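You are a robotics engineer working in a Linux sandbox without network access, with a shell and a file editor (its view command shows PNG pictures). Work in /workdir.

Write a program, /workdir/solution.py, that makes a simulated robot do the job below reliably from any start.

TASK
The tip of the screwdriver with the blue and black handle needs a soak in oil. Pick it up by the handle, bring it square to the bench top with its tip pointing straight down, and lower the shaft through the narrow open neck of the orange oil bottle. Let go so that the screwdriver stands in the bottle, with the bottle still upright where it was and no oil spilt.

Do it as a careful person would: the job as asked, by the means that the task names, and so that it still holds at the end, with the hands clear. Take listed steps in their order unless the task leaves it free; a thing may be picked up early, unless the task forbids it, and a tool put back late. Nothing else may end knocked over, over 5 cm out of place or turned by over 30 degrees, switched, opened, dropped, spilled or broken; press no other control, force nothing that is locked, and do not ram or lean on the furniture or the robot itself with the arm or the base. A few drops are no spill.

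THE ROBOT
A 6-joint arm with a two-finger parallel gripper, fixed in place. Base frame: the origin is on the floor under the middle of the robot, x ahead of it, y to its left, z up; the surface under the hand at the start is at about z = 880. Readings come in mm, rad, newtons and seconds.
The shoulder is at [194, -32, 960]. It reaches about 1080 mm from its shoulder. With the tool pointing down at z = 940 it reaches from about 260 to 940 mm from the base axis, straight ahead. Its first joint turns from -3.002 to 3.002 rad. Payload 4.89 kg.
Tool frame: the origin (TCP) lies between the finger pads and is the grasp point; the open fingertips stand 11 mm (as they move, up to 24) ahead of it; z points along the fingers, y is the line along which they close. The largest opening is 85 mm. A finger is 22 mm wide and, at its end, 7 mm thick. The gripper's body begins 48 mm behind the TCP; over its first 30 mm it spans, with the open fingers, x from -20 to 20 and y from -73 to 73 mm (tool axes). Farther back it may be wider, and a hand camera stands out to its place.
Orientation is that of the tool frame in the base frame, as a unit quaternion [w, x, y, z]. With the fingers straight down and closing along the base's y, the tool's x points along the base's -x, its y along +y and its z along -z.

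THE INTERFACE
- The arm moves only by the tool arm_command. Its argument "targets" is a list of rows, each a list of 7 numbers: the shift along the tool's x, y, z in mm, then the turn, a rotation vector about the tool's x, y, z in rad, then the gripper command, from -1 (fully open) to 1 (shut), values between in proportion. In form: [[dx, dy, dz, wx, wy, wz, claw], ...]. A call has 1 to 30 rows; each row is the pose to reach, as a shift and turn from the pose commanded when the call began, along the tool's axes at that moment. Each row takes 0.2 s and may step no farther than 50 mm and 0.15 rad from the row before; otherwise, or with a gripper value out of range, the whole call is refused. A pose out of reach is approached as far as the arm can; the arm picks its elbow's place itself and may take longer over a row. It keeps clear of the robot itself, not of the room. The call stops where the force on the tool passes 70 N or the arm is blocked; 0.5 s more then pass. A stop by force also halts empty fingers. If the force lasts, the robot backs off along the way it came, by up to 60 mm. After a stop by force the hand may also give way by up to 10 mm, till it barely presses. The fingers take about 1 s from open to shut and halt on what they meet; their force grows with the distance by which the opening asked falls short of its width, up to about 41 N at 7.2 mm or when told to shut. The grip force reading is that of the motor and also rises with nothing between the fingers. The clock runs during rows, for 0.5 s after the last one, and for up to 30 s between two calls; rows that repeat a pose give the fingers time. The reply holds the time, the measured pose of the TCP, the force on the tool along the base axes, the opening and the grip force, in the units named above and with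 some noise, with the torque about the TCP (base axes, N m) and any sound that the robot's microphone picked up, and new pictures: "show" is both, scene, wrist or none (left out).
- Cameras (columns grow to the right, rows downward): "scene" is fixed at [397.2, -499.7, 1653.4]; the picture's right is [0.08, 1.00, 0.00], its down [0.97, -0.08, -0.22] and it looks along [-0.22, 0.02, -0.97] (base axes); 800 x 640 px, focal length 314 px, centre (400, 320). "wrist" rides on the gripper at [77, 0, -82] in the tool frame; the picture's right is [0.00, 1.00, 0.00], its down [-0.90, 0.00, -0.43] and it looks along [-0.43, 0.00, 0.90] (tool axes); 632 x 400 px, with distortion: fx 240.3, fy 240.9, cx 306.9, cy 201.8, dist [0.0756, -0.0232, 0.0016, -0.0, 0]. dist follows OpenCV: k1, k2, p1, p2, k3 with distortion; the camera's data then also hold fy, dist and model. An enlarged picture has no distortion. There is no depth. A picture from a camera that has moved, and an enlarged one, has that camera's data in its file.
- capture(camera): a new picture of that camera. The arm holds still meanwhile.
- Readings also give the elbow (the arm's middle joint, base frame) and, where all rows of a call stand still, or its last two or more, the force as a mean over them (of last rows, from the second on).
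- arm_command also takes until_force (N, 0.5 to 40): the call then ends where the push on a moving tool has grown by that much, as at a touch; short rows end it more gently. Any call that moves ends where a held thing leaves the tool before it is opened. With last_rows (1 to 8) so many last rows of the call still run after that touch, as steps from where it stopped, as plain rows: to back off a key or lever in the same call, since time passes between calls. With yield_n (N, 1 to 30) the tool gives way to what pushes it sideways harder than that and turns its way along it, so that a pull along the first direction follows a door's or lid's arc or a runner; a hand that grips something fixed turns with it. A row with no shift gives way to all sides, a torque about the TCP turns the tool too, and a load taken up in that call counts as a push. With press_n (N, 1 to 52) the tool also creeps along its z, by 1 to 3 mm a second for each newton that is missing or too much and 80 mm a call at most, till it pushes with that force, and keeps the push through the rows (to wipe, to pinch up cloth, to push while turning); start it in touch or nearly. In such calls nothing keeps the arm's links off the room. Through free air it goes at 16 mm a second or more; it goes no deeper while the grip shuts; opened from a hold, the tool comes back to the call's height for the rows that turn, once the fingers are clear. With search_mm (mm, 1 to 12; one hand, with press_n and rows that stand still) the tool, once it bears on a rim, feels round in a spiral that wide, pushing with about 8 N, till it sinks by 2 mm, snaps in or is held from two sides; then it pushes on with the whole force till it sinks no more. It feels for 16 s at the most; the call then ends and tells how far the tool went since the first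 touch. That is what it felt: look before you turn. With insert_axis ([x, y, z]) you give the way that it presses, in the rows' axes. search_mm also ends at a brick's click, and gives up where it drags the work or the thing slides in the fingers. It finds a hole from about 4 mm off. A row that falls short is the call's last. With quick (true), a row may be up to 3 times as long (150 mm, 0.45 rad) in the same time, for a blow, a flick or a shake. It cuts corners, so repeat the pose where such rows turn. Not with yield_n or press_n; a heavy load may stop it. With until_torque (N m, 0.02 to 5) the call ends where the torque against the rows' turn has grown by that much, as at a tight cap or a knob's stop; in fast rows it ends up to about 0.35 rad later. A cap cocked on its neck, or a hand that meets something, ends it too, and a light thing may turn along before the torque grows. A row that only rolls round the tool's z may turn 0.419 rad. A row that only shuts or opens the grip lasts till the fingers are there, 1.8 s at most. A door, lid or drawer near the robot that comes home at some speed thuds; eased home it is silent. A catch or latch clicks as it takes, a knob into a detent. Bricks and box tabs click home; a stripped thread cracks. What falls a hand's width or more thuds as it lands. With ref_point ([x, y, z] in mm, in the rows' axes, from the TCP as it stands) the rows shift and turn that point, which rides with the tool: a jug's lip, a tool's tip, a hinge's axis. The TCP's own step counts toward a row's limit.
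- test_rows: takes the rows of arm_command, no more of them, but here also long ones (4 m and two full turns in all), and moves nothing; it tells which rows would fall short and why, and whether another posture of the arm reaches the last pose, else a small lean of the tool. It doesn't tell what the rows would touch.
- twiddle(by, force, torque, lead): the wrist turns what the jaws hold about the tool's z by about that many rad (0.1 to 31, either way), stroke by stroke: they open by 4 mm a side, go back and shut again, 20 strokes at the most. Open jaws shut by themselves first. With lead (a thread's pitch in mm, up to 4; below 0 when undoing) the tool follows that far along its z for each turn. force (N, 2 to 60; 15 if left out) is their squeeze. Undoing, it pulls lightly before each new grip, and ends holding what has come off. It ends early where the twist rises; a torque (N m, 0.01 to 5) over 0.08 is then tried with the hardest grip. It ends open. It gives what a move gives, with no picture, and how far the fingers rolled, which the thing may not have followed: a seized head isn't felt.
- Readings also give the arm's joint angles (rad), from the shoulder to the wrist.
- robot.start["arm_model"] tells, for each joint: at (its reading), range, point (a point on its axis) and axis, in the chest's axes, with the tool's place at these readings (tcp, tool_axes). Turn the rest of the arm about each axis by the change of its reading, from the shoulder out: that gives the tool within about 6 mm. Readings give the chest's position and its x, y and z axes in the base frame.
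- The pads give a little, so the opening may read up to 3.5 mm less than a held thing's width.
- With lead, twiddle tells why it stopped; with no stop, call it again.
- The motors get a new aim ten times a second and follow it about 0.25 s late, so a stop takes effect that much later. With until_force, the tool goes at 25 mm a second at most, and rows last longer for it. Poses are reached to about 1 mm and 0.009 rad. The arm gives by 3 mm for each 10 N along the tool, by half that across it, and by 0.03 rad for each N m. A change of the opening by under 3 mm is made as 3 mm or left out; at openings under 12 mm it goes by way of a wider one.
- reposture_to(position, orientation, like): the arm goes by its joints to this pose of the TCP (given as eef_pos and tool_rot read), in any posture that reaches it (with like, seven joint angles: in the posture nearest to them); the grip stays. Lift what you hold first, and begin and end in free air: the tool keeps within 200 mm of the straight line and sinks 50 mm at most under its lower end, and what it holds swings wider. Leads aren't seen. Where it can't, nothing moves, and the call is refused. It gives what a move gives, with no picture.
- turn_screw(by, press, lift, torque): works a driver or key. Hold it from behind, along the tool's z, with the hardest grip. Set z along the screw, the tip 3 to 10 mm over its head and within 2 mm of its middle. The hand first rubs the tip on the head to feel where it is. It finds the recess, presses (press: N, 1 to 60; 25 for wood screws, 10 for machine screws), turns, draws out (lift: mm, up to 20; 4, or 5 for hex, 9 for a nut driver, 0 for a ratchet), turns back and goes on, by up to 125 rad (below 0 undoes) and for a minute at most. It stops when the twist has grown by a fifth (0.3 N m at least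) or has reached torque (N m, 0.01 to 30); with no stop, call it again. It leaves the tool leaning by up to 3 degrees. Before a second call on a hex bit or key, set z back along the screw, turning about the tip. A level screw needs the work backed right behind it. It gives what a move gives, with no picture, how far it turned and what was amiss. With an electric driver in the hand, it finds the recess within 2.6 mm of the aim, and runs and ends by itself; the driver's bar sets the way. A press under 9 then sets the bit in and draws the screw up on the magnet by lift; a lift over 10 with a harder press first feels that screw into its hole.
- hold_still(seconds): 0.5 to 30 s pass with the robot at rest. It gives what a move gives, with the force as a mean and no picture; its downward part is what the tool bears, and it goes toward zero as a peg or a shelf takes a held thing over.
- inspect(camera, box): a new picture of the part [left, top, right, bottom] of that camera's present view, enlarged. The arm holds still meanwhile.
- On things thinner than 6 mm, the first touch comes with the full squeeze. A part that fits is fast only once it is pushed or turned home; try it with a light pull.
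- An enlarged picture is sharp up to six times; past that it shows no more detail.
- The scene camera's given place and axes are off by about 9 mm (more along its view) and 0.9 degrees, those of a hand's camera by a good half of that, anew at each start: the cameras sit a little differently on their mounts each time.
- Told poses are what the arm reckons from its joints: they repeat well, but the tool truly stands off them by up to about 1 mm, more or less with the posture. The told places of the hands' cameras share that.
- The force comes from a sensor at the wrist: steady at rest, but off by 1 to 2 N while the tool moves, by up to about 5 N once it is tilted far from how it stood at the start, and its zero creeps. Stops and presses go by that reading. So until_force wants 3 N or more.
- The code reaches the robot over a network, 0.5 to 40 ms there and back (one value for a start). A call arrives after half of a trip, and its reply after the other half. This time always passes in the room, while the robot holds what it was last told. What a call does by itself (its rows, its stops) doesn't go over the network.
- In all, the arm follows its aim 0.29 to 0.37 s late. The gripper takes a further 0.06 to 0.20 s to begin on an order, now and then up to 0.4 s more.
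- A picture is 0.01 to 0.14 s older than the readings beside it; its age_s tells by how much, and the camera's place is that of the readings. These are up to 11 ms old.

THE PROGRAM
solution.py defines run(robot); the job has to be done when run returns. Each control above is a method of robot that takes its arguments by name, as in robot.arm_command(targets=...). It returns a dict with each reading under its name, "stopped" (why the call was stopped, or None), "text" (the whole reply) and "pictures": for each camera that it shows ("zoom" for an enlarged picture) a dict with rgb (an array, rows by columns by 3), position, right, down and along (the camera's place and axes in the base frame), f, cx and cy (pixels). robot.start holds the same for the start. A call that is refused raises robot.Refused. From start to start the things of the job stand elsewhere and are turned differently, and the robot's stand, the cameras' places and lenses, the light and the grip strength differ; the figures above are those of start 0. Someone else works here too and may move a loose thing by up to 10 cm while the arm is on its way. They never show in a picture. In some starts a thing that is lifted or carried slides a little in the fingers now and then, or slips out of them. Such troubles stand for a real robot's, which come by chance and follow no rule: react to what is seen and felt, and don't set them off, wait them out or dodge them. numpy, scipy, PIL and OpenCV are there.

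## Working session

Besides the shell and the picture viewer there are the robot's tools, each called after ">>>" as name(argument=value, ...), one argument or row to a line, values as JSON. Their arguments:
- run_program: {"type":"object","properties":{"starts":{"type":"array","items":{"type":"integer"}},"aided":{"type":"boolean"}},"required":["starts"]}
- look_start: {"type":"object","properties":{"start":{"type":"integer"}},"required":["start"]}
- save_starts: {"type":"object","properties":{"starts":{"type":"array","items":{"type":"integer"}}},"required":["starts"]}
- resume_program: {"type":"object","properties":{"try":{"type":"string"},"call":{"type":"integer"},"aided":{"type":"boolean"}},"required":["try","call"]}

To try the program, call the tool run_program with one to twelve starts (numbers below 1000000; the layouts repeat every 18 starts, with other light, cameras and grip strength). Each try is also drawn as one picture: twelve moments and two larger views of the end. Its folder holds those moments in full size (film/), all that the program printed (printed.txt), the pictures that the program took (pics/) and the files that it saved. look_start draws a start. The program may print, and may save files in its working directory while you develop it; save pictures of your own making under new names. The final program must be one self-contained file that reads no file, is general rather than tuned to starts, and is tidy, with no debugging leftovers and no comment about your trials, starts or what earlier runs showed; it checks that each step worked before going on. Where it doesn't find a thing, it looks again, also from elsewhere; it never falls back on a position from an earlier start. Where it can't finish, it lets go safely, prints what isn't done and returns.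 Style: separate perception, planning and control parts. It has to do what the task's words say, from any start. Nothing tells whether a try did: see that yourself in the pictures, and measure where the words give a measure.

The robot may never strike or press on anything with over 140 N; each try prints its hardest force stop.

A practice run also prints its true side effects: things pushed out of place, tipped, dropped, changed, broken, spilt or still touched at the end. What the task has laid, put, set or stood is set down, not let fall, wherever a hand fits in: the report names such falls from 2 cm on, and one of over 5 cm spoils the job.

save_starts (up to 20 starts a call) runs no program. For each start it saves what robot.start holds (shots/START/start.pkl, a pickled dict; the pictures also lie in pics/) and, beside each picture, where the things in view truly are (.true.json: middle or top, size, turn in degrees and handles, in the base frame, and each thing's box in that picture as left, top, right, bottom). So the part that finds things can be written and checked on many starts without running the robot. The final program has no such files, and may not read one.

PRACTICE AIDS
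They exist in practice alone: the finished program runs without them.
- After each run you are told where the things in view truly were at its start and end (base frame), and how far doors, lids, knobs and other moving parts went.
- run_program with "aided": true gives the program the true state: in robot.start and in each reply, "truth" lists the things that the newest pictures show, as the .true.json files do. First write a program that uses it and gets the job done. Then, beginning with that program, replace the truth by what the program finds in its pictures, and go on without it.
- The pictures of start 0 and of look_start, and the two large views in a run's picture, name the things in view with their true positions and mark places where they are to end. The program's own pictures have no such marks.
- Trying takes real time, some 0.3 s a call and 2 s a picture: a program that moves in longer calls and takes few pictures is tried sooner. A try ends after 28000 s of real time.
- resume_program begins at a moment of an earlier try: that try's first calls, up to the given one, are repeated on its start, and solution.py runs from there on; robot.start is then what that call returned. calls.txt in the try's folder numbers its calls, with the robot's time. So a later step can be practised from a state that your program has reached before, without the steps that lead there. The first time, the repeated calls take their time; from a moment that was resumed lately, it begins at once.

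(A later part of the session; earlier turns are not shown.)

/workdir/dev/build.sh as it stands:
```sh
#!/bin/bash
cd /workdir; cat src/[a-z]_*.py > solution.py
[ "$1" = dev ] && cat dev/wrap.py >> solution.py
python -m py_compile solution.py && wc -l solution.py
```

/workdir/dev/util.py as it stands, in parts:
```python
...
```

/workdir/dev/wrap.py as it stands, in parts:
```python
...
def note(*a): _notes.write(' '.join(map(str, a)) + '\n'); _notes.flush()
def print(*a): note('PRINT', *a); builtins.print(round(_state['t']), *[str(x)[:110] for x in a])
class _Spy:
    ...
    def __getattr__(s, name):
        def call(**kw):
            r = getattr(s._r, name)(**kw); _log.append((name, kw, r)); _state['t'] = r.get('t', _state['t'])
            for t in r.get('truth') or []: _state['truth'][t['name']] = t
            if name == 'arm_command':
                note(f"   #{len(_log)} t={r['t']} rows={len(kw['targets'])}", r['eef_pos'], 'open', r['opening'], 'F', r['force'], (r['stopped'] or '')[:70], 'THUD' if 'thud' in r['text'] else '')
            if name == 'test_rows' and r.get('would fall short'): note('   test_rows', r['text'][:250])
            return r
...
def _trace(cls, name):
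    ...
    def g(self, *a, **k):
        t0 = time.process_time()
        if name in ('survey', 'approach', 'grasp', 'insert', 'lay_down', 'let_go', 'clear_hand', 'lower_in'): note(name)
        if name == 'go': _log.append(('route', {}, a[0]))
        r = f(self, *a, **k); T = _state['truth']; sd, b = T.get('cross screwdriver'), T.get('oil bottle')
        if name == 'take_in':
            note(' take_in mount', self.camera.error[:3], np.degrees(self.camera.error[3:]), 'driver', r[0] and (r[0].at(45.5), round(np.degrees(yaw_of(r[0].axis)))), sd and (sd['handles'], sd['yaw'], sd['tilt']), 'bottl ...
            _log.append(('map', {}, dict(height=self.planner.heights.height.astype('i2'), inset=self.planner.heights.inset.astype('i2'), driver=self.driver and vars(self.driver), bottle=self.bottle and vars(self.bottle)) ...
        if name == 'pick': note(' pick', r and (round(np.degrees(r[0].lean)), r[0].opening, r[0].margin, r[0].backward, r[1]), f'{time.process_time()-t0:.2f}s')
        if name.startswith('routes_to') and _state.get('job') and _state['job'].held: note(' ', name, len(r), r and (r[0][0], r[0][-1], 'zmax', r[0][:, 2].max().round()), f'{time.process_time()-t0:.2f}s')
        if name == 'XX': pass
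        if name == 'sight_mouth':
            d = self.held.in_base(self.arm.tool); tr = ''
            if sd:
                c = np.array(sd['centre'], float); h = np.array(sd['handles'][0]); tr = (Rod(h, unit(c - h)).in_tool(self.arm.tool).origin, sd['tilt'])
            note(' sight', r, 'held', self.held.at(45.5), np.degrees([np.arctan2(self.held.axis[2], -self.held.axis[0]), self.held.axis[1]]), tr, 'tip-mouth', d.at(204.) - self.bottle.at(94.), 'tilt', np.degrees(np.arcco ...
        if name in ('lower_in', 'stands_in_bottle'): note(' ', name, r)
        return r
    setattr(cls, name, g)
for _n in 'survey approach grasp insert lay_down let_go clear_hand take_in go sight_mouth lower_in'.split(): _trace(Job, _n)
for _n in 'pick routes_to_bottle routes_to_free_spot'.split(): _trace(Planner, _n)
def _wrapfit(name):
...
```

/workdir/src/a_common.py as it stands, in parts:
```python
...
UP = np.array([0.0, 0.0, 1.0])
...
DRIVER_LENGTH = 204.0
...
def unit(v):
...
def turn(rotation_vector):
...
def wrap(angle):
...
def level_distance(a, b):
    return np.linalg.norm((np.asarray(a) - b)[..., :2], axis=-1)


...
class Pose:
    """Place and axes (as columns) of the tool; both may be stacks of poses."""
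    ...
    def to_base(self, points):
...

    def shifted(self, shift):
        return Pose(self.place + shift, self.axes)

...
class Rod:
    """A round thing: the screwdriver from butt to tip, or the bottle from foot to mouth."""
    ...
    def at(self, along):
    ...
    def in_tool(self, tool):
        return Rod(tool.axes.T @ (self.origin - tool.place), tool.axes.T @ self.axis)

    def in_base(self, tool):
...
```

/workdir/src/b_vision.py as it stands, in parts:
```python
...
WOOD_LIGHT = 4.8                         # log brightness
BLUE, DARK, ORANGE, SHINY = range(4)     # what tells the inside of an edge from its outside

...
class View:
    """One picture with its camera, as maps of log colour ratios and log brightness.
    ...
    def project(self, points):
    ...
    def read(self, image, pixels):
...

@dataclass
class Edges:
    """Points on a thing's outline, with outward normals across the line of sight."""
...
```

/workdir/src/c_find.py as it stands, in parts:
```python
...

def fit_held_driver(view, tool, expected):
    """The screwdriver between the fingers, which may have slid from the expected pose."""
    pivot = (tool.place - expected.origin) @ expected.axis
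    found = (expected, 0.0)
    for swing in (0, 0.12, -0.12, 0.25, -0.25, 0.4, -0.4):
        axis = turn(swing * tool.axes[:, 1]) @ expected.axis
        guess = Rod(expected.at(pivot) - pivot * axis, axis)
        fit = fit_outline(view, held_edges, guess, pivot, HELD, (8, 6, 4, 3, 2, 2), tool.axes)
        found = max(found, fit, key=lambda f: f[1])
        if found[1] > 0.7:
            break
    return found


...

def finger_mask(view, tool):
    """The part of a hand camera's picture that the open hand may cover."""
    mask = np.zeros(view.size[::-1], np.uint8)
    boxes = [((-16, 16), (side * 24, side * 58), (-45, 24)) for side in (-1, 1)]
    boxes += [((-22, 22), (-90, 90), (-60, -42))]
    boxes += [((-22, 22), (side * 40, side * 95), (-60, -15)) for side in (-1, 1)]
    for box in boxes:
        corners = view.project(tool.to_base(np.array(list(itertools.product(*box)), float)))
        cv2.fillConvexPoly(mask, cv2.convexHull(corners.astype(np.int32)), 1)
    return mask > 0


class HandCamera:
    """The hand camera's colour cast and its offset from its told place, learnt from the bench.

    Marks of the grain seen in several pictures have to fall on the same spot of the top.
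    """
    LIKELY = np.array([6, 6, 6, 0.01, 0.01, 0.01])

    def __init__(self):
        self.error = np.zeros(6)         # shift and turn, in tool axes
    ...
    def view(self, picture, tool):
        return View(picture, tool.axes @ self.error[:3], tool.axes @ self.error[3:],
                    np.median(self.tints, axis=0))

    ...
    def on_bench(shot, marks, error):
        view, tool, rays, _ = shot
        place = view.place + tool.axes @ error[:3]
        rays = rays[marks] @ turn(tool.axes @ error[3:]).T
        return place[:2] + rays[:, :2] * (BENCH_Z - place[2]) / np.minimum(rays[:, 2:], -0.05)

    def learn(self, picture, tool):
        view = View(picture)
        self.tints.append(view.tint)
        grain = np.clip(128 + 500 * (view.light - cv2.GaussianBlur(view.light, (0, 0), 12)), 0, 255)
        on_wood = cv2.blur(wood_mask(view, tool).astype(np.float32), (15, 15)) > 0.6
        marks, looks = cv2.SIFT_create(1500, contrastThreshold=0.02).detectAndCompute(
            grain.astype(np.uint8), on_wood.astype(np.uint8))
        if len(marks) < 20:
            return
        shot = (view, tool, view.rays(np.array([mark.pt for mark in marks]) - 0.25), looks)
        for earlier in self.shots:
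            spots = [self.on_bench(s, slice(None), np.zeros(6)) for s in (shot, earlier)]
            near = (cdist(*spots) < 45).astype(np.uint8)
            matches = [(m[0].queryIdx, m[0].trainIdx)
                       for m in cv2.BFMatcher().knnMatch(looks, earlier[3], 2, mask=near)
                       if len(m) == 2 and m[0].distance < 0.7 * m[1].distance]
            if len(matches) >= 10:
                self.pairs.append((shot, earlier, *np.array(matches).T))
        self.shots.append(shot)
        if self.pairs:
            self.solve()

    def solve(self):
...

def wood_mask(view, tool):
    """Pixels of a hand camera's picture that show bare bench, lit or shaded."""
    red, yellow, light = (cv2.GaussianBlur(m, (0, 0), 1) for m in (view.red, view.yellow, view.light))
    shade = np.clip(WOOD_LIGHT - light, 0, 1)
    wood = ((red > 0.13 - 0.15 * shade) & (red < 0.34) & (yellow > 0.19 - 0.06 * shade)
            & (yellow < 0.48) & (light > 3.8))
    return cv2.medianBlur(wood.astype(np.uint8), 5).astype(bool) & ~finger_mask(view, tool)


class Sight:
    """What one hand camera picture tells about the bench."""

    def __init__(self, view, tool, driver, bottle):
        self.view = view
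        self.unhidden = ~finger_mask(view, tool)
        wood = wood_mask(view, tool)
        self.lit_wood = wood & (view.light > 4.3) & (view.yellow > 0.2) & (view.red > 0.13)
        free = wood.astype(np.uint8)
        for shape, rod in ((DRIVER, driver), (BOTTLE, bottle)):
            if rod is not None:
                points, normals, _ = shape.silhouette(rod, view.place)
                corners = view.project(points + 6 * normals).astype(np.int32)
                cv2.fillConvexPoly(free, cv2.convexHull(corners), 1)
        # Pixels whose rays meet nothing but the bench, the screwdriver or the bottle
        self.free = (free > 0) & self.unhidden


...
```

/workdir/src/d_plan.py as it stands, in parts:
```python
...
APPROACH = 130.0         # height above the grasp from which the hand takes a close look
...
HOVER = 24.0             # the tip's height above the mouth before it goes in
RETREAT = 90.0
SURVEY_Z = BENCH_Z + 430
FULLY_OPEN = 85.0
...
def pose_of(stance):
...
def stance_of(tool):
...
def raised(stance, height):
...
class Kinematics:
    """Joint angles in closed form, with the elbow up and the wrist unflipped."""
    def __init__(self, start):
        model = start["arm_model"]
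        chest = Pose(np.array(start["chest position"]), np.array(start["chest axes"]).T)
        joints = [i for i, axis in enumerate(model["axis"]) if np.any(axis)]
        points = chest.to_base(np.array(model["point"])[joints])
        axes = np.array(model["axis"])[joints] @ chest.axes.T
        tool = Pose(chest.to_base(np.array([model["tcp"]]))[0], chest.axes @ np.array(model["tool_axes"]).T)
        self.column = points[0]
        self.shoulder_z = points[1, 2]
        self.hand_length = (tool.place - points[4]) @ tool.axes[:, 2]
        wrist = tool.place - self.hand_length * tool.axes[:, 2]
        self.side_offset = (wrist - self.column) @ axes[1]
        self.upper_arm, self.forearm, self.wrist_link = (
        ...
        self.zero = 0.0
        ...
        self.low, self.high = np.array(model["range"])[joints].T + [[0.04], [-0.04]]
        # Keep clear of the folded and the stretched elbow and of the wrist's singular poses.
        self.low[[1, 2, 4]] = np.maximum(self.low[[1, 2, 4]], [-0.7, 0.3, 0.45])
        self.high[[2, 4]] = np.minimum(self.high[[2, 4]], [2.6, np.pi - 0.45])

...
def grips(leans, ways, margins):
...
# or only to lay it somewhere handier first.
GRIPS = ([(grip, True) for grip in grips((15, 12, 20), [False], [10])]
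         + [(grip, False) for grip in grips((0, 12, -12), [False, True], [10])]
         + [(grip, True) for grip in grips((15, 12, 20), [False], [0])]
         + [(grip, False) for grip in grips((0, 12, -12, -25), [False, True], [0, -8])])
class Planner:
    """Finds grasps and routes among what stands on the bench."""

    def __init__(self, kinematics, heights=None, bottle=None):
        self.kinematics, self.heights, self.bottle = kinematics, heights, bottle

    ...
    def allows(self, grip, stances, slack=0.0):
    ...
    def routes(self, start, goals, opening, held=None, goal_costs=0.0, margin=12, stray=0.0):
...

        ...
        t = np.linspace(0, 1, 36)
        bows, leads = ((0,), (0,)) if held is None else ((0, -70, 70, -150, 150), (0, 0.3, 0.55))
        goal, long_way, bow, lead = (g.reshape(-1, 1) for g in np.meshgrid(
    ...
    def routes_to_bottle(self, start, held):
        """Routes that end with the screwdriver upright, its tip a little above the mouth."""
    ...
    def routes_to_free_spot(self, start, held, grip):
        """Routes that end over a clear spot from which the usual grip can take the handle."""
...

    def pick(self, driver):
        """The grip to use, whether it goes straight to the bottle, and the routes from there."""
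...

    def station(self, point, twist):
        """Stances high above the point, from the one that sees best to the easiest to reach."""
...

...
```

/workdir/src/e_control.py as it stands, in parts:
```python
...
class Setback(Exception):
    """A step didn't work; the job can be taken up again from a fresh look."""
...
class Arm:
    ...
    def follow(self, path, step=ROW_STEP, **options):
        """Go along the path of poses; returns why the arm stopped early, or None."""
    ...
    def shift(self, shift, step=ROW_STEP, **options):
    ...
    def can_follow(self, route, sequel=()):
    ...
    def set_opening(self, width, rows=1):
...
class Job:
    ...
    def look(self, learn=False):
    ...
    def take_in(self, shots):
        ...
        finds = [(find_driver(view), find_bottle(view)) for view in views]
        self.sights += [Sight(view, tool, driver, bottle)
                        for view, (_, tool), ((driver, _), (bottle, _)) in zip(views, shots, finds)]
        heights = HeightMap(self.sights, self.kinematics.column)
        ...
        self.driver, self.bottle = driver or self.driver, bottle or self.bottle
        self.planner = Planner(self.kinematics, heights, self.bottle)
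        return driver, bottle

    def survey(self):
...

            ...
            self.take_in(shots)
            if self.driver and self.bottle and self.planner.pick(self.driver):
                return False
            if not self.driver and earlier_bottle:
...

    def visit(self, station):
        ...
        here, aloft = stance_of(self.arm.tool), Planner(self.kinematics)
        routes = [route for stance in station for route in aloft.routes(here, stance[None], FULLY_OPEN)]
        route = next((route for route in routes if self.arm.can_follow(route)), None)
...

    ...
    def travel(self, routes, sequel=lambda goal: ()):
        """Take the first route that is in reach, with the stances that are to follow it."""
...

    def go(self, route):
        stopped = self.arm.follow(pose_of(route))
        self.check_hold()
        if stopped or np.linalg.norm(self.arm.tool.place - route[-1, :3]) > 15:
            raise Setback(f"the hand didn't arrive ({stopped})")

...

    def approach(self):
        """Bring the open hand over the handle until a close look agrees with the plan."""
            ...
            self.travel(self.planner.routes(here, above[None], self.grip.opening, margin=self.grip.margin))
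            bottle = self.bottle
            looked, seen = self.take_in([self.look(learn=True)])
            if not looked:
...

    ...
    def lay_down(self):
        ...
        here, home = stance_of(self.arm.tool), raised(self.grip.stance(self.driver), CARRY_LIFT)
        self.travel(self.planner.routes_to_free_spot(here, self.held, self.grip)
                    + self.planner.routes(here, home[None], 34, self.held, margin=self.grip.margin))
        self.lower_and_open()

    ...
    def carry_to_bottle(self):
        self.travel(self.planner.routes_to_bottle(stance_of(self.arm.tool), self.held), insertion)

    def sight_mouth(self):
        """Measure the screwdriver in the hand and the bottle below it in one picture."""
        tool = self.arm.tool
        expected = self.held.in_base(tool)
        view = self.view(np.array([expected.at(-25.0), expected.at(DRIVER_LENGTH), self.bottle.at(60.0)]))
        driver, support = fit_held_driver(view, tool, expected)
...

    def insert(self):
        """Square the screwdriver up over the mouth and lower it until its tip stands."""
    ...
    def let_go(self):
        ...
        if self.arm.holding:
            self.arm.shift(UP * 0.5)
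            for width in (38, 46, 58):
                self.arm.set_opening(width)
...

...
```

>>> run_program(
  starts=[0],
  aided=true,
)

```text
start 0: the program ran to its end; ended at 1 s after 120 calls; force stops 0; side effects: none; picture: runs/015_start0/film.png
truly, at the start (base frame, mm): cross screwdriver middle [328.0, -517.0, 895.0], turned 119.0 degrees; oil bottle middle [507.0, -299.0, 927.0], turned 129.0 degrees; safety goggles middle [224.0, -691.0, 917.0], turned -135.0 degrees
truly, at the end (base frame, mm): cross screwdriver middle [328.0, -517.0, 895.0], turned 119.0 degrees; oil bottle middle [507.0, -299.0, 927.0], turned 129.0 degrees; safety goggles middle [224.0, -691.0, 917.0], turned -135.0 degrees
```

```bash
cd /workdir; cat > dev/t14.py <<'E'
exec(open('dev/util.py').read())
st,out=pickle.load(open('runs/015_start0/probe.pkl','rb')); K=Kinematics(st)
rows=[]
for s,why in out:
    q,h=K.solve(pose_of(s)); w1=h[2]
    print(s[2],round(s[4],2),round(level_distance(s,K.column)),q[:3],'w1',w1.round(),'r',round(level_distance(w1,K.column)),why[:30])
E
python dev/t14.py | awk 'NR%1==0' | cut -c1-120
```

```text
Traceback (most recent call last):
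  File "/workdir/dev/t14.py", line 6, in <module>
    print(s[2],round(s[4],2),round(level_distance(s,K.column)),q[:3],'w1',w1.round(),'r',round(level_distance(w1,K.column)),why[:30])
                                   ~~~~~~~~~~~~~~^^^^^^^^^^^^
  File "solution", line 73, in level_distance
ValueError: operands could not be broadcast together with shapes (5,) (3,) 
```

```bash
cd /workdir; sed -i 's/    return np.linalg.norm((np.asarray(a) - b)\[..., :2\], axis=-1)/    return np.linalg.norm(a[..., :2] - b[..., :2], axis=-1)/' src/a_common.py; python dev/t14.py | cut -c1-120 | head -64
```

```text
905.0 0.0 330 [-1.91 -0.29  2.46] w1 [  -7. -190. 1147.] r 202 the arm would meet the robot's
905.0 0.0 360 [-1.87 -0.2   2.39] w1 [  -9. -224. 1147.] r 234 the arm would meet the robot's
905.0 0.0 390 [-1.86 -0.11  2.33] w1 [ -16. -255. 1147.] r 266 the arm would meet the robot's
905.0 0.0 420 [-1.9  -0.03  2.25] w1 [ -37. -282. 1147.] r 298 the arm would meet the robot's
905.0 0.0 450 [-1.99  0.04  2.18] w1 [ -75. -301. 1147.] r 330 the arm would meet the robot's
905.0 0.0 480 [-2.01  0.11  2.1 ] w1 [ -93. -327. 1147.] r 361 the arm would meet the robot's
905.0 0.0 520 [-2.   0.2  2. ] w1 [-108. -365. 1147.] r 402 the arm would meet the robot's
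905.0 0.0 560 [-1.93  0.29  1.88] w1 [ -96. -416. 1147.] r 444 the arm would meet the robot's
905.0 0.0 620 [-1.91  0.41  1.7 ] w1 [-107. -477. 1147.] r 505 the arm would meet the robot's
905.0 0.0 700 [-1.97  0.58  1.43] w1 [-169. -541. 1147.] r 587 the arm would meet the robot's
905.0 0.26 330 [-2.15 -0.45  2.64] w1 [ -13. -113. 1116.] r 134 the arm would meet the robot's
905.0 0.26 360 [-1.96 -0.32  2.58] w1 [  -3. -156. 1116.] r 169 the arm would meet the robot's
905.0 0.26 390 [-1.9  -0.22  2.51] w1 [  -6. -191. 1115.] r 202 the arm would meet the robot's
905.0 0.26 420 [-1.86 -0.12  2.44] w1 [  -7. -225. 1115.] r 235 the arm would meet the robot's
905.0 0.26 450 [-1.86 -0.04  2.37] w1 [ -17. -256. 1115.] r 267 the arm would meet the robot's
905.0 0.26 480 [-1.91  0.04  2.3 ] w1 [ -40. -281. 1114.] r 299 the arm would meet the robot's
905.0 0.26 520 [-2.01  0.13  2.19] w1 [ -84. -309. 1114.] r 341 the arm would meet the robot's
905.0 0.26 560 [-2.    0.21  2.09] w1 [-100. -347. 1114.] r 383 the arm would meet the robot's
905.0 0.26 620 [-1.9   0.34  1.92] w1 [ -85. -420. 1114.] r 445 the arm would meet the robot's
905.0 0.26 700 [-1.94  0.5   1.67] w1 [-130. -491. 1114.] r 527 the arm would meet the robot's
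905.0 0.26 330 [-1.87 -0.22  2.37] w1 [ -10. -226. 1160.] r 237 the arm would meet the robot's
905.0 0.26 360 [-1.86 -0.13  2.3 ] w1 [ -17. -257. 1160.] r 268 the arm would meet the robot's
905.0 0.26 390 [-1.9  -0.05  2.23] w1 [ -38. -283. 1159.] r 300 the arm would meet the robot's
905.0 0.26 420 [-1.99  0.03  2.16] w1 [ -75. -302. 1159.] r 331 the arm would meet the robot's
905.0 0.26 450 [-2.01  0.1   2.09] w1 [ -93. -328. 1158.] r 362 the arm would meet the robot's
905.0 0.26 480 [-2.01  0.16  2.01] w1 [-105. -356. 1158.] r 393 the arm would meet the robot's
905.0 0.26 520 [-1.97  0.25  1.9 ] w1 [-109. -400. 1157.] r 434 the arm would meet the robot's
905.0 0.26 560 [-1.9   0.34  1.78] w1 [ -94. -449. 1157.] r 475 the arm would meet the robot's
905.0 0.26 620 [-1.93  0.46  1.6 ] w1 [-128. -502. 1156.] r 536 the arm would meet the robot's
905.0 0.26 700 [-1.99  0.64  1.31] w1 [-192. -563. 1156.] r 617 the arm would meet the robot's
1100.0 0.0 330 [-1.91 -0.46  2.03] w1 [  -7. -190. 1342.] r 202 the arm would meet the robot's
1100.0 0.0 360 [-1.88 -0.38  1.98] w1 [ -11. -223. 1342.] r 234 the arm would meet the robot's
1100.0 0.0 390 [-1.86 -0.3   1.93] w1 [ -15. -255. 1342.] r 266 the arm would meet the robot's
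1100.0 0.0 420 [-1.88 -0.22  1.87] w1 [ -31. -284. 1342.] r 298 the arm would meet the robot's
1100.0 0.0 450 [-1.95 -0.14  1.81] w1 [ -62. -306. 1342.] r 330 the arm would meet the robot's
1100.0 0.0 480 [-2.01 -0.07  1.75] w1 [ -94. -327. 1342.] r 361 the arm would meet the robot's
1100.0 0.0 520 [-2.01  0.03  1.65] w1 [-110. -365. 1342.] r 402 the arm would meet the robot's
1100.0 0.0 560 [-2.    0.13  1.55] w1 [-126. -403. 1342.] r 444 the arm would meet the robot's
1100.0 0.0 620 [-1.92  0.27  1.37] w1 [-113. -475. 1342.] r 505 the arm would meet the robot's
1100.0 0.0 700 [-1.94  0.48  1.08] w1 [-150. -548. 1342.] r 587 the arm would meet the robot's
1100.0 0.26 330 [-2.13 -0.65  2.19] w1 [ -11. -114. 1311.] r 134 the arm would meet the robot's
1100.0 0.26 360 [-1.95 -0.55  2.15] w1 [  -2. -157. 1311.] r 169 the arm would meet the robot's
1100.0 0.26 390 [-1.91 -0.46  2.11] w1 [  -7. -191. 1310.] r 202 the arm would meet the robot's
1100.0 0.26 420 [-1.88 -0.37  2.06] w1 [ -11. -224. 1310.] r 235 the arm would meet the robot's
1100.0 0.26 450 [-1.86 -0.29  2.01] w1 [ -15. -256. 1310.] r 267 the arm would meet the robot's
1100.0 0.26 480 [-1.88 -0.21  1.95] w1 [ -31. -284. 1309.] r 299 the arm would meet the robot's
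1100.0 0.26 520 [-1.99 -0.1   1.86] w1 [ -78. -312. 1309.] r 341 the arm would meet the robot's
1100.0 0.26 560 [-2.01 -0.    1.77] w1 [-102. -347. 1309.] r 383 the arm would meet the robot's
1100.0 0.26 620 [-2.    0.14  1.62] w1 [-126. -404. 1309.] r 445 the arm would meet the robot's
1100.0 0.26 700 [-1.9   0.33  1.38] w1 [-110. -499. 1309.] r 527 the arm would meet the robot's
1100.0 0.26 330 [-1.88 -0.37  1.95] w1 [ -11. -226. 1355.] r 237 the arm would meet the robot's
1100.0 0.26 360 [-1.86 -0.29  1.9 ] w1 [ -16. -258. 1355.] r 268 the arm would meet the robot's
1100.0 0.26 390 [-1.88 -0.22  1.84] w1 [ -32. -285. 1354.] r 300 the arm would meet the robot's
1100.0 0.26 420 [-1.95 -0.14  1.78] w1 [ -62. -308. 1354.] r 331 the arm would meet the robot's
1100.0 0.26 450 [-2.01 -0.07  1.72] w1 [ -94. -328. 1353.] r 362 the arm would meet the robot's
1100.0 0.26 480 [-2.01  0.01  1.65] w1 [-106. -356. 1353.] r 393 the arm would meet the robot's
1100.0 0.26 520 [-2.01  0.1   1.55] w1 [-123. -394. 1352.] r 434 the arm would meet the robot's
1100.0 0.26 560 [-2.    0.2   1.44] w1 [-138. -431. 1352.] r 475 the arm would meet the robot's
1100.0 0.26 620 [-1.9   0.35  1.25] w1 [-112. -507. 1351.] r 536 the arm would meet the robot's
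1100.0 0.26 700 [-1.96  0.56  0.93] w1 [-177. -570. 1351.] r 617 the arm would meet the robot's
```

```bash
cd /workdir; cat > dev/ed.py <<'E'
class Ed:
    def __init__(s,p): s.p='/workdir/src/'+p; s.s=open(s.p).read()
    def sub(s,old,new):
        assert s.s.count(old)==1,(s.p,old[:70],s.s.count(old)); s.s=s.s.replace(old,new); return s
    def between(s,a,b,new):
        i=s.s.index(a); j=s.s.index(b,i); s.s=s.s[:i]+new+s.s[j:]; return s
    def save(s): open(s.p,'w').write(s.s)
E
python - <<'E'
import sys; sys.path.insert(0,'/workdir/dev')
from ed import Ed
a=Ed('a_common.py')
a.sub('''    def shifted(self, shift):''','''    def to_tool(self, points):
        return (points - self.place) @ self.axes

    def shifted(self, shift):''')
a.sub("Rod(tool.axes.T @ (self.origin - tool.place), tool.axes.T @ self.axis)","Rod(tool.to_tool(self.origin), self.axis @ tool.axes)")
a.save()
b=Ed('b_vision.py')
b.sub('''@dataclass
class Edges:''','''def over_palm(points, eye):
    """How far points stand out of the shadow of the gripper's body, all in the tool frame."""
    slope = (PALM_EDGE[2] - eye[2]) / (eye[0] - PALM_EDGE[0])
    return points[..., 2] - eye[2] - slope * (eye[0] - points[..., 0])


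class HandView(View):
    """A picture of the hand camera, whose place is off by `error` (shift and turn, tool axes)."""

    def __init__(self, picture, tool, error=np.zeros(6), tint=None):
        super().__init__(picture, tool.axes @ error[:3], tool.axes @ error[3:], tint)
        self.tool, self.eye = tool, tool.to_tool(self.place)

    def shows(self, points, border=0):
        return super().shows(points, border) & (over_palm(self.tool.to_tool(points), self.eye) > 4)

    def finger_mask(self):
        """The part of the picture that the open hand may cover."""
        mask = np.zeros(self.size[::-1], np.uint8)
        boxes = [((-16, 16), (side * 24, side * 58), (-45, 24)) for side in (-1, 1)]
        boxes += [((-22, 22), (-90, 90), (-60, -42))]
        boxes += [((-22, 22), (side * 40, side * 95), (-60, -15)) for side in (-1, 1)]
        for box in boxes:
            corners = self.project(self.tool.to_base(np.array(list(itertools.product(*box)), float)))
            cv2.fillConvexPoly(mask, cv2.convexHull(corners.astype(np.int32)), 1)
        return mask > 0

    def wood_mask(self):
        """Pixels that show bare bench, lit or shaded."""
        red, yellow, light = (cv2.GaussianBlur(m, (0, 0), 1) for m in (self.red, self.yellow, self.light))
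        shade = np.clip(WOOD_LIGHT - light, 0, 1)
        wood = ((red > 0.13 - 0.15 * shade) & (red < 0.34) & (yellow > 0.19 - 0.06 * shade)
                & (yellow < 0.48) & (light > 3.8))
        return cv2.medianBlur(wood.astype(np.uint8), 5).astype(bool) & ~self.finger_mask()


@dataclass
class Edges:''')
b.sub('''BLUE, DARK, ORANGE''','''PALM_EDGE = (12.0, 0.0, -50.5)           # where the gripper's body bounds its camera's view
BLUE, DARK, ORANGE''')
b.save()
c=Ed('c_find.py')
c.between('def finger_mask','class HandCamera','')
c.between('def wood_mask','class Sight','')
c.sub('''        return View(picture, tool.axes @ self.error[:3], tool.axes @ self.error[3:],
                    np.median(self.tints, axis=0))''','''        return HandView(picture, tool, self.error, np.median(self.tints, axis=0))''')
c.sub('''        view, tool, rays, _ = shot
        place = view.place + tool.axes @ error[:3]
        rays = rays[marks] @ turn(tool.axes @ error[3:]).T''','''        view, rays, _ = shot
        place = view.place + view.tool.axes @ error[:3]
        rays = rays[marks] @ turn(view.tool.axes @ error[3:]).T''')
c.sub("view = View(picture)","view = HandView(picture, tool)")
c.sub("cv2.blur(wood_mask(view, tool)","cv2.blur(view.wood_mask()")
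c.sub("shot = (view, tool, view.rays","shot = (view, view.rays")
c.sub("earlier[3]","earlier[2]")
c.sub("def __init__(self, view, tool, driver, bottle):","def __init__(self, view, driver, bottle):")
c.sub("~finger_mask(view, tool)","~view.finger_mask()").sub("wood = wood_mask(view, tool)","wood = view.wood_mask()")
c.sub('''def fit_held_driver(view, tool, expected):
    """The screwdriver between the fingers, which may have slid from the expected pose."""
''','''def fit_held_driver(view, expected):
    """The screwdriver between the fingers, which may have slid from the expected pose."""
    tool = view.tool
''')
c.save()
d=Ed('d_plan.py')
d.sub('''        # Keep clear of the folded and the stretched elbow and of the wrist's singular poses.
        self.low[[1, 2, 4]] = np.maximum(self.low[[1, 2, 4]], [-0.7, 0.3, 0.45])''','''        # Keep clear of the camera mast, the folded or stretched elbow and the singular wrist.
        self.low[[0, 1, 2, 4]] = np.maximum(self.low[[0, 1, 2, 4]], [-1.92, -0.7, 0.3, 0.45])''')
d.sub('''    def __init__(self, kinematics, heights=None, bottle=None):
        self.kinematics, self.heights, self.bottle = kinematics, heights, bottle''','''    def __init__(self, kinematics, heights=None, bottle=None, eye=None):
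        """`eye` is the hand camera's place in the tool frame."""
        self.kinematics, self.heights, self.bottle, self.eye = kinematics, heights, bottle, eye''')
d.sub("grips((15, 12, 20), [False], [10])","grips((15, 20, 12, 25, 30), [False], [10])").sub("grips((15, 12, 20), [False], [0])","grips((15, 20, 12, 25, 30), [False], [0])")
d.sub("bows, leads = ((0,), (0,)) if","bows, leads = ((0, -150, 150), (0,)) if")
d.between("    def pick(self, driver):","    def station(",'''    def picks(self, driver):
        """Grips from which the screwdriver can be carried on, each with whether to the bottle."""
        for grip, direct in GRIPS:
            stance = grip.stance(driver)
            held = driver.in_tool(pose_of(stance))
            if not self.allows(grip, stance):
                continue
            if direct:
                sees_mouth = over_palm(held.at(DRIVER_LENGTH + HOVER), self.eye) > 22
                if sees_mouth and self.routes_to_bottle(stance, held):
                    yield grip, True
            elif self.routes_to_free_spot(stance, held, grip):
                yield grip, False

''')
d.s=d.s.rstrip('\n')+'''


def leaned_aside(tool, held):
    """The pose in which the screwdriver, turned about its tip, nearly leans on the neck."""
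    axes = turn(RELEASE_LEAN * unit(np.cross(tool.axes[:, 1], UP))) @ tool.axes
    return Pose(held.in_base(tool).at(DRIVER_LENGTH) - axes @ held.at(DRIVER_LENGTH), axes)


'''
d.sub("RETREAT = 90.0\n","RELEASE_LEAN = 0.06\nRETREAT = 90.0\n")
d.save()
e=Ed('e_control.py')
e.sub('''        self.sights += [Sight(view, tool, driver, bottle)
                        for view, (_, tool), ((driver, _), (bottle, _)) in zip(views, shots, finds)]''','''        self.sights += [Sight(view, driver, bottle) for view, ((driver, _), (bottle, _)) in zip(views, finds)]''')
e.sub("Planner(self.kinematics, heights, self.bottle)","Planner(self.kinematics, heights, self.bottle, views[0].eye)")
e.sub("self.planner.pick(self.driver):\n                return False","any(self.planner.picks(self.driver)):\n                return False")
e.between('''        routes = [route for stance in station''','''    def go(self''','''        route = self.first_in_reach(
            route for stance in station for route in aloft.routes(here, stance[None], FULLY_OPEN))
        if route is not None:
            self.go(route)
        return self.look(learn=route is not None)

    # ---- moving ----

    def first_in_reach(self, routes, sequel=lambda goal: ()):
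        """The first route that the arm can follow, and after it the sequel of its goal."""
        return next((route for route in routes if self.arm.can_follow(route, sequel(route[-1]))), None)

''')
e.sub('''    def go(self, route):
''','''    def go(self, route):
        if route is None:
            raise Setback("no route is in reach")
''')
e.between('''    def approach(self):''','''            bottle = self.bottle
            looked, seen''','''    def plan_pick(self):
        """The best grip in reach, whether it goes to the bottle, and the route to above it."""
        here = stance_of(self.arm.tool)
        for grip, direct in self.planner.picks(self.driver):
            stance = grip.stance(self.driver)
            routes = self.planner.routes(here, raised(stance, APPROACH)[None], grip.opening, margin=grip.margin)
            route = self.first_in_reach(routes, lambda above: [raised(above, -APPROACH - 12)])
            if route is not None:
                return grip, direct, route
        raise Setback("the handle is out of reach")

    def approach(self):
        """Bring the open hand over the handle until a close look agrees with the plan."""
        looked = False
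        for _ in range(6):
            self.grip, direct, route = self.plan_pick()
            change = route[-1] - stance_of(self.arm.tool)
            if looked and np.linalg.norm(change[:2]) < 15 and np.abs(wrap(change[3:])).max() < 0.15:
                return direct
            self.arm.set_opening(self.grip.opening)
            self.go(route)
''')
e.sub('''        self.travel(self.planner.routes_to_free_spot(here, self.held, self.grip)
                    + self.planner.routes(here, home[None], 34, self.held, margin=self.grip.margin))
''','''        routes = self.planner.routes_to_free_spot(here, self.held, self.grip)
        routes += self.planner.routes(here, home[None], 34, self.held, margin=self.grip.margin)
        self.go(self.first_in_reach(routes))
''')
e.sub('''        self.travel(self.planner.routes_to_bottle(stance_of(self.arm.tool), self.held), insertion)''','''        routes = self.planner.routes_to_bottle(stance_of(self.arm.tool), self.held)
        self.go(self.first_in_reach(routes, insertion))''')
e.sub("fit_held_driver(view, tool, expected)","fit_held_driver(view, expected)").sub('''            tool = self.arm.tool
            expected = self.held.in_base(tool)
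            driver, support = fit_held_driver(self.view(), tool, expected)''','''            expected = self.held.in_base(self.arm.tool)
            driver, support = fit_held_driver(self.view(), expected)''')
e.sub('''            self.arm.shift(UP * 0.5)
''','''            self.arm.follow(leaned_aside(self.arm.tool.shifted(UP * 0.5), self.held), 3)
''')
e.save()
s=open('/workdir/dev/wrap.py').read()
s=s.replace("if name == 'pick': note(' pick', r and (round(np.degrees(r[0].lean)), r[0].opening, r[0].margin, r[0].backward, r[1])","if name == 'plan_pick': note(' pick', r and (round(np.degrees(r[0].lean)), r[0].opening, r[0].margin, r[0].backward, r[1])").replace("'pick routes_to_bottle","'routes_to_bottle").replace("take_in go ","take_in go plan_pick ").replace("r['text'][:250]","r['text'][:20], r['text'][r['text'].find('('):][:70]").replace("if name == 'go':","if name == 'go' and a[0] is not None:")
open('/workdir/dev/wrap.py','w').write(s)
E
tail -c 300 src/c_find.py; dev/build.sh dev
```

```text
e bench within that radius of each point."""
        if radius not in self.widened:
            self.widened[radius] = cv2.dilate(self.height, self.disc(radius))
        return self.widened[radius][self.cells(points)]

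    def from_edge(self, points):
        return self.inset[self.cells(points)]


1443 solution.py
```

>>> run_program(
  starts=[14,15,16,5,2],
  aided=true,
)

```text
start 14: the program ran to its end; ended at 77 s after 67 calls; force stops 0; side effects: none; picture: runs/016_start14/film.png
truly, at the start (base frame, mm): cross screwdriver middle [165.0, -483.0, 895.0], turned -22.0 degrees; oil bottle middle [315.0, -288.0, 927.0], turned 19.0 degrees; safety goggles middle [189.0, -726.0, 917.0], turned -135.0 degrees; insulating tape middle [71.0, -848.0, 889.0], turned -45.0 degrees
truly, at the end (base frame, mm): cross screwdriver middle [322.0, -296.0, 986.0], turned 74.0 degrees; oil bottle middle [315.0, -288.0, 927.0], turned 19.0 degrees; spares bin middle [557.0, -556.0, 942.0], turned -135.0 degrees
77 The screwdriver stands in the bottle.

start 15: the program ran to its end; ended at 42 s after 49 calls; force stops 0; side effects: none; picture: runs/016_start15/film.png
truly, at the start (base frame, mm): cross screwdriver middle [195.0, -428.0, 895.0], turned -30.0 degrees; oil bottle middle [443.0, -273.0, 927.0], turned 118.0 degrees; safety goggles middle [189.0, -726.0, 917.0], turned -135.0 degrees
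truly, at the end (base frame, mm): cross screwdriver middle [451.0, -281.0, 986.0], turned 75.0 degrees; oil bottle middle [443.0, -273.0, 927.0], turned 118.0 degrees; nozzle cap middle [615.0, -304.0, 899.0], turned -45.0 degrees; oil can middle [769.0, -400.0, 973.0], turned -105.0 degrees; spares bin middle [557.0, -556.0, 942.0], turned -135.0 degrees; bench grinder plug middle [890.0, -437.0, 1080.0], turned -135.0 degrees; bench grinder cord middle [909.0, -358.0, 919.0]
42 The screwdriver stands in the bottle.

start 16: the program ran to its end; ended at 149 s after 134 calls; force stops 0; side effects: none; picture: runs/016_start16/film.png
truly, at the start (base frame, mm): cross screwdriver middle [43.0, -629.0, 895.0], turned -81.0 degrees; oil bottle middle [481.0, -365.0, 927.0], turned 22.0 degrees; spares bin middle [627.0, -556.0, 942.0], turned -135.0 degrees; 6 mm hex key middle [592.0, -183.0, 883.0], turned 125.0 degrees; nozzle cap middle [686.0, -304.0, 899.0], turned -45.0 degrees; 5 mm hex key middle [639.0, -144.0, 883.0], turned 125.0 degrees
truly, at the end (base frame, mm): cross screwdriver middle [470.0, -359.0, 986.0], turned 13.0 degrees; oil bottle middle [481.0, -365.0, 927.0], turned 22.0 degrees; spares bin middle [627.0, -556.0, 942.0], turned -135.0 degrees; tape measure middle [514.0, -726.0, 913.0], turned -125.0 degrees; nozzle cap middle [686.0, -304.0, 899.0], turned -45.0 degrees; safety goggles middle [260.0, -726.0, 917.0], turned -135.0 degrees; 6 mm hex key middle [592.0, -183.0, 883.0], turned 125.0 degrees; 5 mm hex key middle [639.0, -144.0, 883.0], turned 125.0 degrees; oil can middle [840.0, -400.0, 973.0], turned -105.0 degrees
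8 Starting over: the handle is out of reach.
76 Starting over: the screwdriver slipped out of the fingers.
103 Starting over: the screwdriver slipped out of the fingers.
149 The screwdriver stands in the bottle.

start 5: the program ran to its end; ended at 71 s after 67 calls; force stops 0; side effects: none; picture: runs/016_start5/film.png
truly, at the start (base frame, mm): cross screwdriver middle [101.0, -507.0, 895.0], turned 39.0 degrees; oil bottle middle [591.0, -329.0, 927.0], turned -98.0 degrees
truly, at the end (base frame, mm): cross screwdriver middle [597.0, -320.0, 986.0], turned -162.0 degrees; oil bottle middle [591.0, -329.0, 927.0], turned -98.0 degrees; nozzle cap middle [651.0, -268.0, 899.0], turned -45.0 degrees; 6 mm hex key middle [554.0, -150.0, 883.0], turned 125.0 degrees; 4 mm hex key middle [649.0, -73.0, 882.0], turned 125.0 degrees; oil can middle [804.0, -365.0, 973.0], turned -105.0 degrees; spares bin middle [592.0, -521.0, 942.0], turned -135.0 degrees; bench grinder plug middle [925.0, -401.0, 1080.0], turned -135.0 degrees; bench grinder cord middle [944.0, -322.0, 919.0]; bench grinder wheels middle [974.0, -82.0, 1005.0], turned to 0.0 degrees (shut 0.0, open 180.0); bench grinder switch middle [920.0, -29.0, 908.0], turned to -7.0 degrees (shut -7.0, open 7.0)
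truly, parts that move: bench grinder wheels turns from 0 (shut) to 180 (open) degrees: 0 at the start, 0 to 0 on the way, 0 at the end; bench grinder switch turns from -7 (shut) to 7 (open) degrees: -7 at the start, -7 to -7 on the way, -7 at the end
22 Starting over: the screwdriver slipped out of the fingers.
71 The screwdriver stands in the bottle.

start 2: the program ran to its end; ended at 102 s after 320 calls; force stops 2, the hardest at 75 N; side effects: none; picture: runs/016_start2/film.png
truly, at the start (base frame, mm): cross screwdriver middle [373.0, -224.0, 895.0], turned 132.0 degrees; oil bottle middle [588.0, 69.0, 927.0], turned -72.0 degrees; 6 mm hex key middle [701.0, -3.0, 883.0], turned 125.0 degrees; nozzle cap middle [651.0, -268.0, 899.0], turned -45.0 degrees
truly, at the end (base frame, mm): cross screwdriver middle [727.0, -63.0, 893.0], turned 80.0 degrees; oil bottle middle [588.0, 69.0, 927.0], turned -72.0 degrees; bench grinder wheels middle [974.0, -82.0, 1005.0], turned to 0.0 degrees (shut 0.0, open 180.0); bench grinder plug middle [925.0, -401.0, 1080.0], turned -135.0 degrees; 6 mm hex key middle [701.0, -3.0, 883.0], turned 125.0 degrees
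truly, parts that move: bench grinder wheels turns from 0 (shut) to 180 (open) degrees: 0 at the start, 0 to 0 on the way, 0 at the end; bench grinder switch turns from -7 (shut) to 7 (open) degrees: -7 at the start, -7 to -7 on the way, -7 at the end; vice jaw slides from 0 (shut) to 80 (open) mm: -0 at the start, -0 to -0 on the way, -0 at the end
64 Starting over: the hand didn't arrive (stopped in row 9: the force on the tool passed its limit at 70 N (the r
75 Starting over: the handle is out of reach.
80 Starting over: the handle is out of reach.
84 Starting over: the handle is out of reach.
89 Starting over: the handle is out of reach.
93 Starting over: the handle is out of reach.
98 Starting over: the handle is out of reach.
102 Not done: the screwdriver doesn't stand in the bottle; too many attempts failed.
```

```bash
cd /workdir; cut -c1-220 runs/016_start2/notes.txt | grep -v 'open 85' | awk '/test_rows/{c++; if(c>6) next} {print}' | head -70; echo; cut -c1-220 runs/016_start16/notes.txt | head -30;  grep -h "pick\|fit_bottle" runs/016_start{14,15,5}/notes.txt; python dev/maps.py 016_start2:0 016_start2:1 016_start2:2 016_start2:3 016_start16:0 016_start16:1
```

```text
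survey
 take_in mount [-2.1  2.   1.4] [0.1 0.4 0.3] driver (array([ 411.4, -266.7,  894.4]), 131) ([[410.0, -266.0, 895.0]], 132.0, 0) bottle [588.   65.1 879.2] [588.0, 69.0, 927.0]
approach
 pick (0, 62, 10, True, False) 0.08s
   #17 t=12.3 rows=1 [414.2, -268.6, 1310.2] open 62.4 F [-0.1, -0.2, 0.3]  
   #19 t=14.8 rows=9 [411.5, -267.4, 1034.1] open 62.4 F [0.0, 0.1, 0.0]  
 take_in mount [-1.8  2.4 -0.2] [0.1 0.4 0.4] driver (array([ 411.3, -267.8,  893.8]), 131) ([[410.0, -266.0, 895.0]], 132.0, 0) bottle None [588.0, 69.0, 927.0]
 pick (0, 62, 10, True, False) 0.09s
grasp
   #23 t=17.0 rows=4 [410.6, -267.3, 944.2] open 62.4 F [-0.2, 0.4, 0.6]  
   #25 t=20.5 rows=16 [410.7, -268.1, 898.5] open 62.4 F [0.6, -0.2, 0.7] stopped in row 15: the force on the tool changed by as much as was ask 
   #26 t=21.4 rows=1 [411.6, -267.4, 903.8] open 62.4 F [0.1, -0.3, -0.3]  
   #28 t=23.3 rows=2 [411.6, -267.4, 903.9] open 33.6 F [0.2, -0.1, 0.2]  
lay_down
  routes_to_free_spot 27 (array([ 411.6, -267.4,  928.9,   -0.9,    0. ]), array([ 691.6, -187.4,  929. ,    5.2,    0. ]), 'zmax', np.float64(929.0)) 0.07s
   #31 t=25.7 rows=8 [691.5, -187.3, 928.9] open 33.6 F [0.1, 0.1, -1.1]  
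   #32 t=28.6 rows=12 [692.2, -187.6, 903.7] open 33.2 F [0.4, 0.3, 0.9] stopped in row 12: the force on the tool changed by as much as was ask 
   #33 t=29.5 rows=1 [691.5, -188.5, 905.7] open 33.2 F [-0.1, 0.4, -0.6]  
   #34 t=30.8 rows=1 [691.5, -188.5, 905.8] open 42.0 F [0.2, 0.3, 0.1]  
   #35 t=32.3 rows=1 [691.5, -188.5, 905.8] open 62.0 F [0.0, 0.2, -0.2]  
clear_hand
   #36 t=34.7 rows=9 [692.0, -188.9, 1309.3] open 62.0 F [0.2, 0.1, -0.4]  
survey
 take_in mount [-2.5  2.3 -1. ] [0.1 0.4 0.1] driver (array([ 692.6, -188.6,  894.6]), 121) ([[690.0, -187.0, 895.0]], 121.0, 0) bottle [590.   67.4 879.3] [588.0, 69.0, 927.0]
approach
 pick (20, 48, 10, False, True) 0.03s
   #54 t=48.0 rows=1 [640.1, -160.4, 1310.0] open 48.0 F [0.0, 0.1, 0.0]  
   #56 t=53.3 rows=23 [692.5, -189.3, 1036.6] open 48.0 F [-0.1, 0.0, 0.0]  
 take_in mount [-2.5  2.3 -1. ] [0.1 0.4 0.1] driver (array([ 690.6, -188. ,  894.8]), 120) ([[690.0, -187.0, 895.0]], 121.0, 0) bottle [586.6  72.3 877.9] [588.0, 69.0, 927.0]
 pick (15, 62, 10, False, True) 0.03s
grasp
   #60 t=55.5 rows=4 [690.5, -187.1, 945.5] open 48.0 F [0.3, -0.5, 0.3]  
   #62 t=58.9 rows=16 [690.1, -188.1, 903.6] open 48.0 F [0.3, -0.1, 0.9] stopped in row 14: the force on the tool changed by as much as was ask 
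   #63 t=59.7 rows=1 [690.3, -188.2, 908.7] open 48.0 F [0.7, -0.4, 0.2]  
   #65 t=61.5 rows=2 [690.0, -187.4, 908.5] open 33.6 F [-0.2, 0.5, 0.5]  
  routes_to_bottle 8 (array([ 690. , -187.4, 1013.5,   -4.2,    0.3]), array([ 596.8,   55.5, 1155.9,    5.2,   -1.3]), 'zmax', np.float64(1156.0)) 0.02s
   #68 t=63.8 rows=30 [743.4, -114.3, 991.0] open 33.6 F [-6.4, 1.4, -2.8] stopped in row 9: the force on the tool passed its limit at 70 N (the  
PRINT Starting over: the hand didn't arrive (stopped in row 9: the force on the tool passed its limit at 70 N (the readings are from after the stop); the commanded pose is now the measured one).
clear_hand
lay_down
  routes_to_free_spot 27 (array([ 743.4, -114.3,  991. ,    1.4,    0.3]), array([ 743.4, -114.3,  931.1,    1.4,    0.3]), 'zmax', np.float64(991.0)) 0.07s
   #71 t=65.0 rows=2 [744.1, -115.5, 962.9] open 32.4 F [-20.5, 8.9, 59.1]  
   #72 t=66.1 rows=23 [744.2, -115.6, 962.1] open 32.4 F [-11.1, 1.6, 5.0] stopped in row 3: the force on the tool passed its limit at 75 N (the  
   #73 t=67.0 rows=1 [744.4, -115.7, 962.5] open 32.4 F [-8.4, -0.3, 1.9]  
   #74 t=69.1 rows=1 [740.3, -114.9, 961.0] open 40.4 F [-15.1, 2.3, -1.2]  
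   #75 t=71.4 rows=1 [731.8, -112.4, 957.4] open 58.4 F [-27.6, 5.1, -5.1]  
   #76 t=73.7 rows=8 [749.8, -117.4, 1315.9] open 62.0 F [-0.8, 0.0, -0.1]  
   #77 t=75.0 rows=1 [749.8, -117.4, 1315.5] open 84.8 F [-0.3, -0.4, 0.0]  
survey
   test_rows would fall short: ro (row 1: joint 3 at its end (1 is at the shoulder); short by 1.0 mm and
   test_rows would fall short: ro (row 1: joint 3 at its end (1 is at the shoulder); short by 1.0 mm and
   test_rows would fall short: ro (row 1: joint 3 at its end (1 is at the shoulder); short by 1.0 mm and
   test_rows would fall short: ro (row 1: joint 3 at its end (1 is at the shoulder); short by 1.0 mm and
   test_rows would fall short: ro (row 1: joint 3 at its end (1 is at the shoulder); short by 1.0 mm and
   test_rows would fall short: ro (row 1: joint 3 at its end (1 is at the shoulder); short by 1.0 mm and
 take_in mount [-2.5  2.3 -1. ] [0.1 0.4 0.1] driver (array([ 718.7, -118.3,  894.4]), 77) ([[718.0, -118.0, 896.0]], 80.0, 79) bottle [589.8  67.2 879.1] [588.0, 69.0, 927.0]
approach
PRINT Starting over: the handle is out of reach.
clear_hand
   #120 t=78.7 rows=1 [749.8, -117.4, 1315.5] open 84.8 F [-0.4, -0.3, 0.2]  
   #121 t=79.6 rows=1 [749.8, -117.4, 1315.5] open 84.8 F [-0.7, -0.3, -0.1]  
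survey
 take_in mount [-2.5  2.3 -1. ] [0.1 0.4 0.1] driver (array([ 718.6, -118.1,  894.3]), 77) ([[718.0, -118.0, 896.0]], 80.0, 79) bottle [589.8  67.1 879.1] [588.0, 69.0, 927.0]
approach
PRINT Starting over: the handle is out of reach.
clear_hand
   #164 t=83.2 rows=1 [749.8, -117.4, 1315.5] open 84.8 F [-0.3, -0.6, -0.2]  
   #165 t=84.1 rows=1 [749.8, -117.4, 1315.5] open 84.8 F [-0.6, -0.2, 0.0]  
survey
 take_in mount [-2.5  2.3 -1. ] [0.1 0.4 0.1] driver (array([ 718.7, -118.1,  894.3]), 77) ([[718.0, -118.0, 896.0]], 80.0, 79) bottle [589.8  67.2 879. ] [588.0, 69.0, 927.0]

survey
   #5 t=2.5 rows=5 [488.9, -361.8, 1310.4] open 85.1 F [-0.7, 0.2, -0.4]  
   #9 t=5.4 rows=10 [287.8, -537.3, 1308.6] open 85.1 F [0.0, -0.4, -0.6]  
   #13 t=8.1 rows=10 [31.2, -583.5, 1311.3] open 85.1 F [0.2, -0.3, 0.4]  
 take_in mount [ 6.3 -2.2  4.8] [0.1 0.1 0.3] driver (array([  33.5, -569.4,  894.3]), -82) ([[35.0, -573.0, 895.0]], -81.0, 0) bottle [ 479.8 -364.2  879.5] [481.0, -365.0, 927.0]
approach
PRINT Starting over: the handle is out of reach.
clear_hand
   #16 t=11.0 rows=1 [31.4, -583.7, 1311.1] open 85.1 F [0.3, -0.5, 0.7]  
   #17 t=11.8 rows=1 [31.4, -583.7, 1311.1] open 85.1 F [0.2, -0.6, 0.6]  
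survey
   #22 t=16.8 rows=20 [481.3, -385.7, 1307.8] open 85.1 F [-0.5, 0.4, 0.2]  
   #26 t=19.5 rows=10 [287.5, -543.9, 1308.8] open 85.1 F [0.1, -0.4, -0.1]  
   #30 t=22.0 rows=9 [95.7, -576.2, 1309.9] open 85.1 F [0.0, -0.9, 0.2]  
 take_in mount [ 5.2 -1.1  3.2] [0.1 0.2 0.1] driver (array([  33.8, -570. ,  894.5]), -82) ([[35.0, -573.0, 895.0]], -81.0, 0) bottle [ 479.9 -361.6  879.2] [481.0, -365.0, 927.0]
approach
 pick (12, 62, -8, True, False) 0.10s
   #34 t=24.6 rows=1 [96.2, -576.3, 1309.4] open 62.3 F [0.2, -0.7, 0.3]  
   #36 t=28.4 rows=16 [34.4, -570.5, 1035.7] open 62.3 F [0.2, 0.0, 0.2]  
 take_in mount [ 5.2 -1.1  3.2] [0.1 0.2 0.1] driver (array([  34.3, -572.2,  893.4]), -82) ([[35.0, -573.0, 895.0]], -81.0, 0) bottle None [481.0, -365.0, 927.0]
 pick (12, 62, -8, True, False) 0.10s
grasp
   #40 t=30.3 rows=4 [34.5, -572.4, 946.0] open 62.3 F [0.0, -0.4, 0.6]  
   #42 t=33.9 rows=16 [34.1, -572.8, 899.9] open 62.3 F [0.4, -0.9, 1.1] stopped in row 15: the force on the tool changed by as much as was ask 
   #43 t=34.7 rows=1 [34.3, -572.9, 905.4] open 62.3 F [0.2, -0.2, 0.0]  
   #45 t=36.3 rows=2 [34.3, -572.8, 905.4] open 33.4 F [-0.1, 0.2, 0.2]  
lay_down
  routes_to_free_spot 26 (array([  34.3, -572.8,  930.4,   -4.6,    0.2]), array([ 274.3, -532.8,  930.8,    2.1,    0.2]), 'zmax', np.float64(931.0)) 0.06s
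   #48 t=38.5 rows=7 [274.4, -532.3, 930.9] open 33.4 F [-0.5, -0.2, -0.1]  
   #49 t=41.3 rows=12 [274.3, -533.1, 905.4] open 33.4 F [0.5, -0.4, 0.8] stopped in row 11: the force on the tool changed by as much as was ask 
 pick (0, 62, 10, False, False) 0.08s
 pick (0, 62, 10, False, False) 0.08s
 pick (20, 62, 10, False, True) 0.05s
 pick (20, 62, 10, False, True) 0.06s
     fit_bottle_past_driver 0.87
     fit_bottle_past_driver 0.7
 pick (12, 62, 10, False, True) 0.11s
 pick (12, 62, 10, False, True) 0.12s
     fit_bottle_past_driver 0.89
     fit_bottle_past_driver 0.68
 pick (0, 62, 10, False, False) 0.08s
 pick (0, 62, 10, False, False) 0.08s
 pick (15, 62, 10, False, True) 0.02s
 pick (15, 62, 10, False, True) 0.03s
     fit_bottle_past_driver 0.97
     fit_bottle_past_driver 0.76
```

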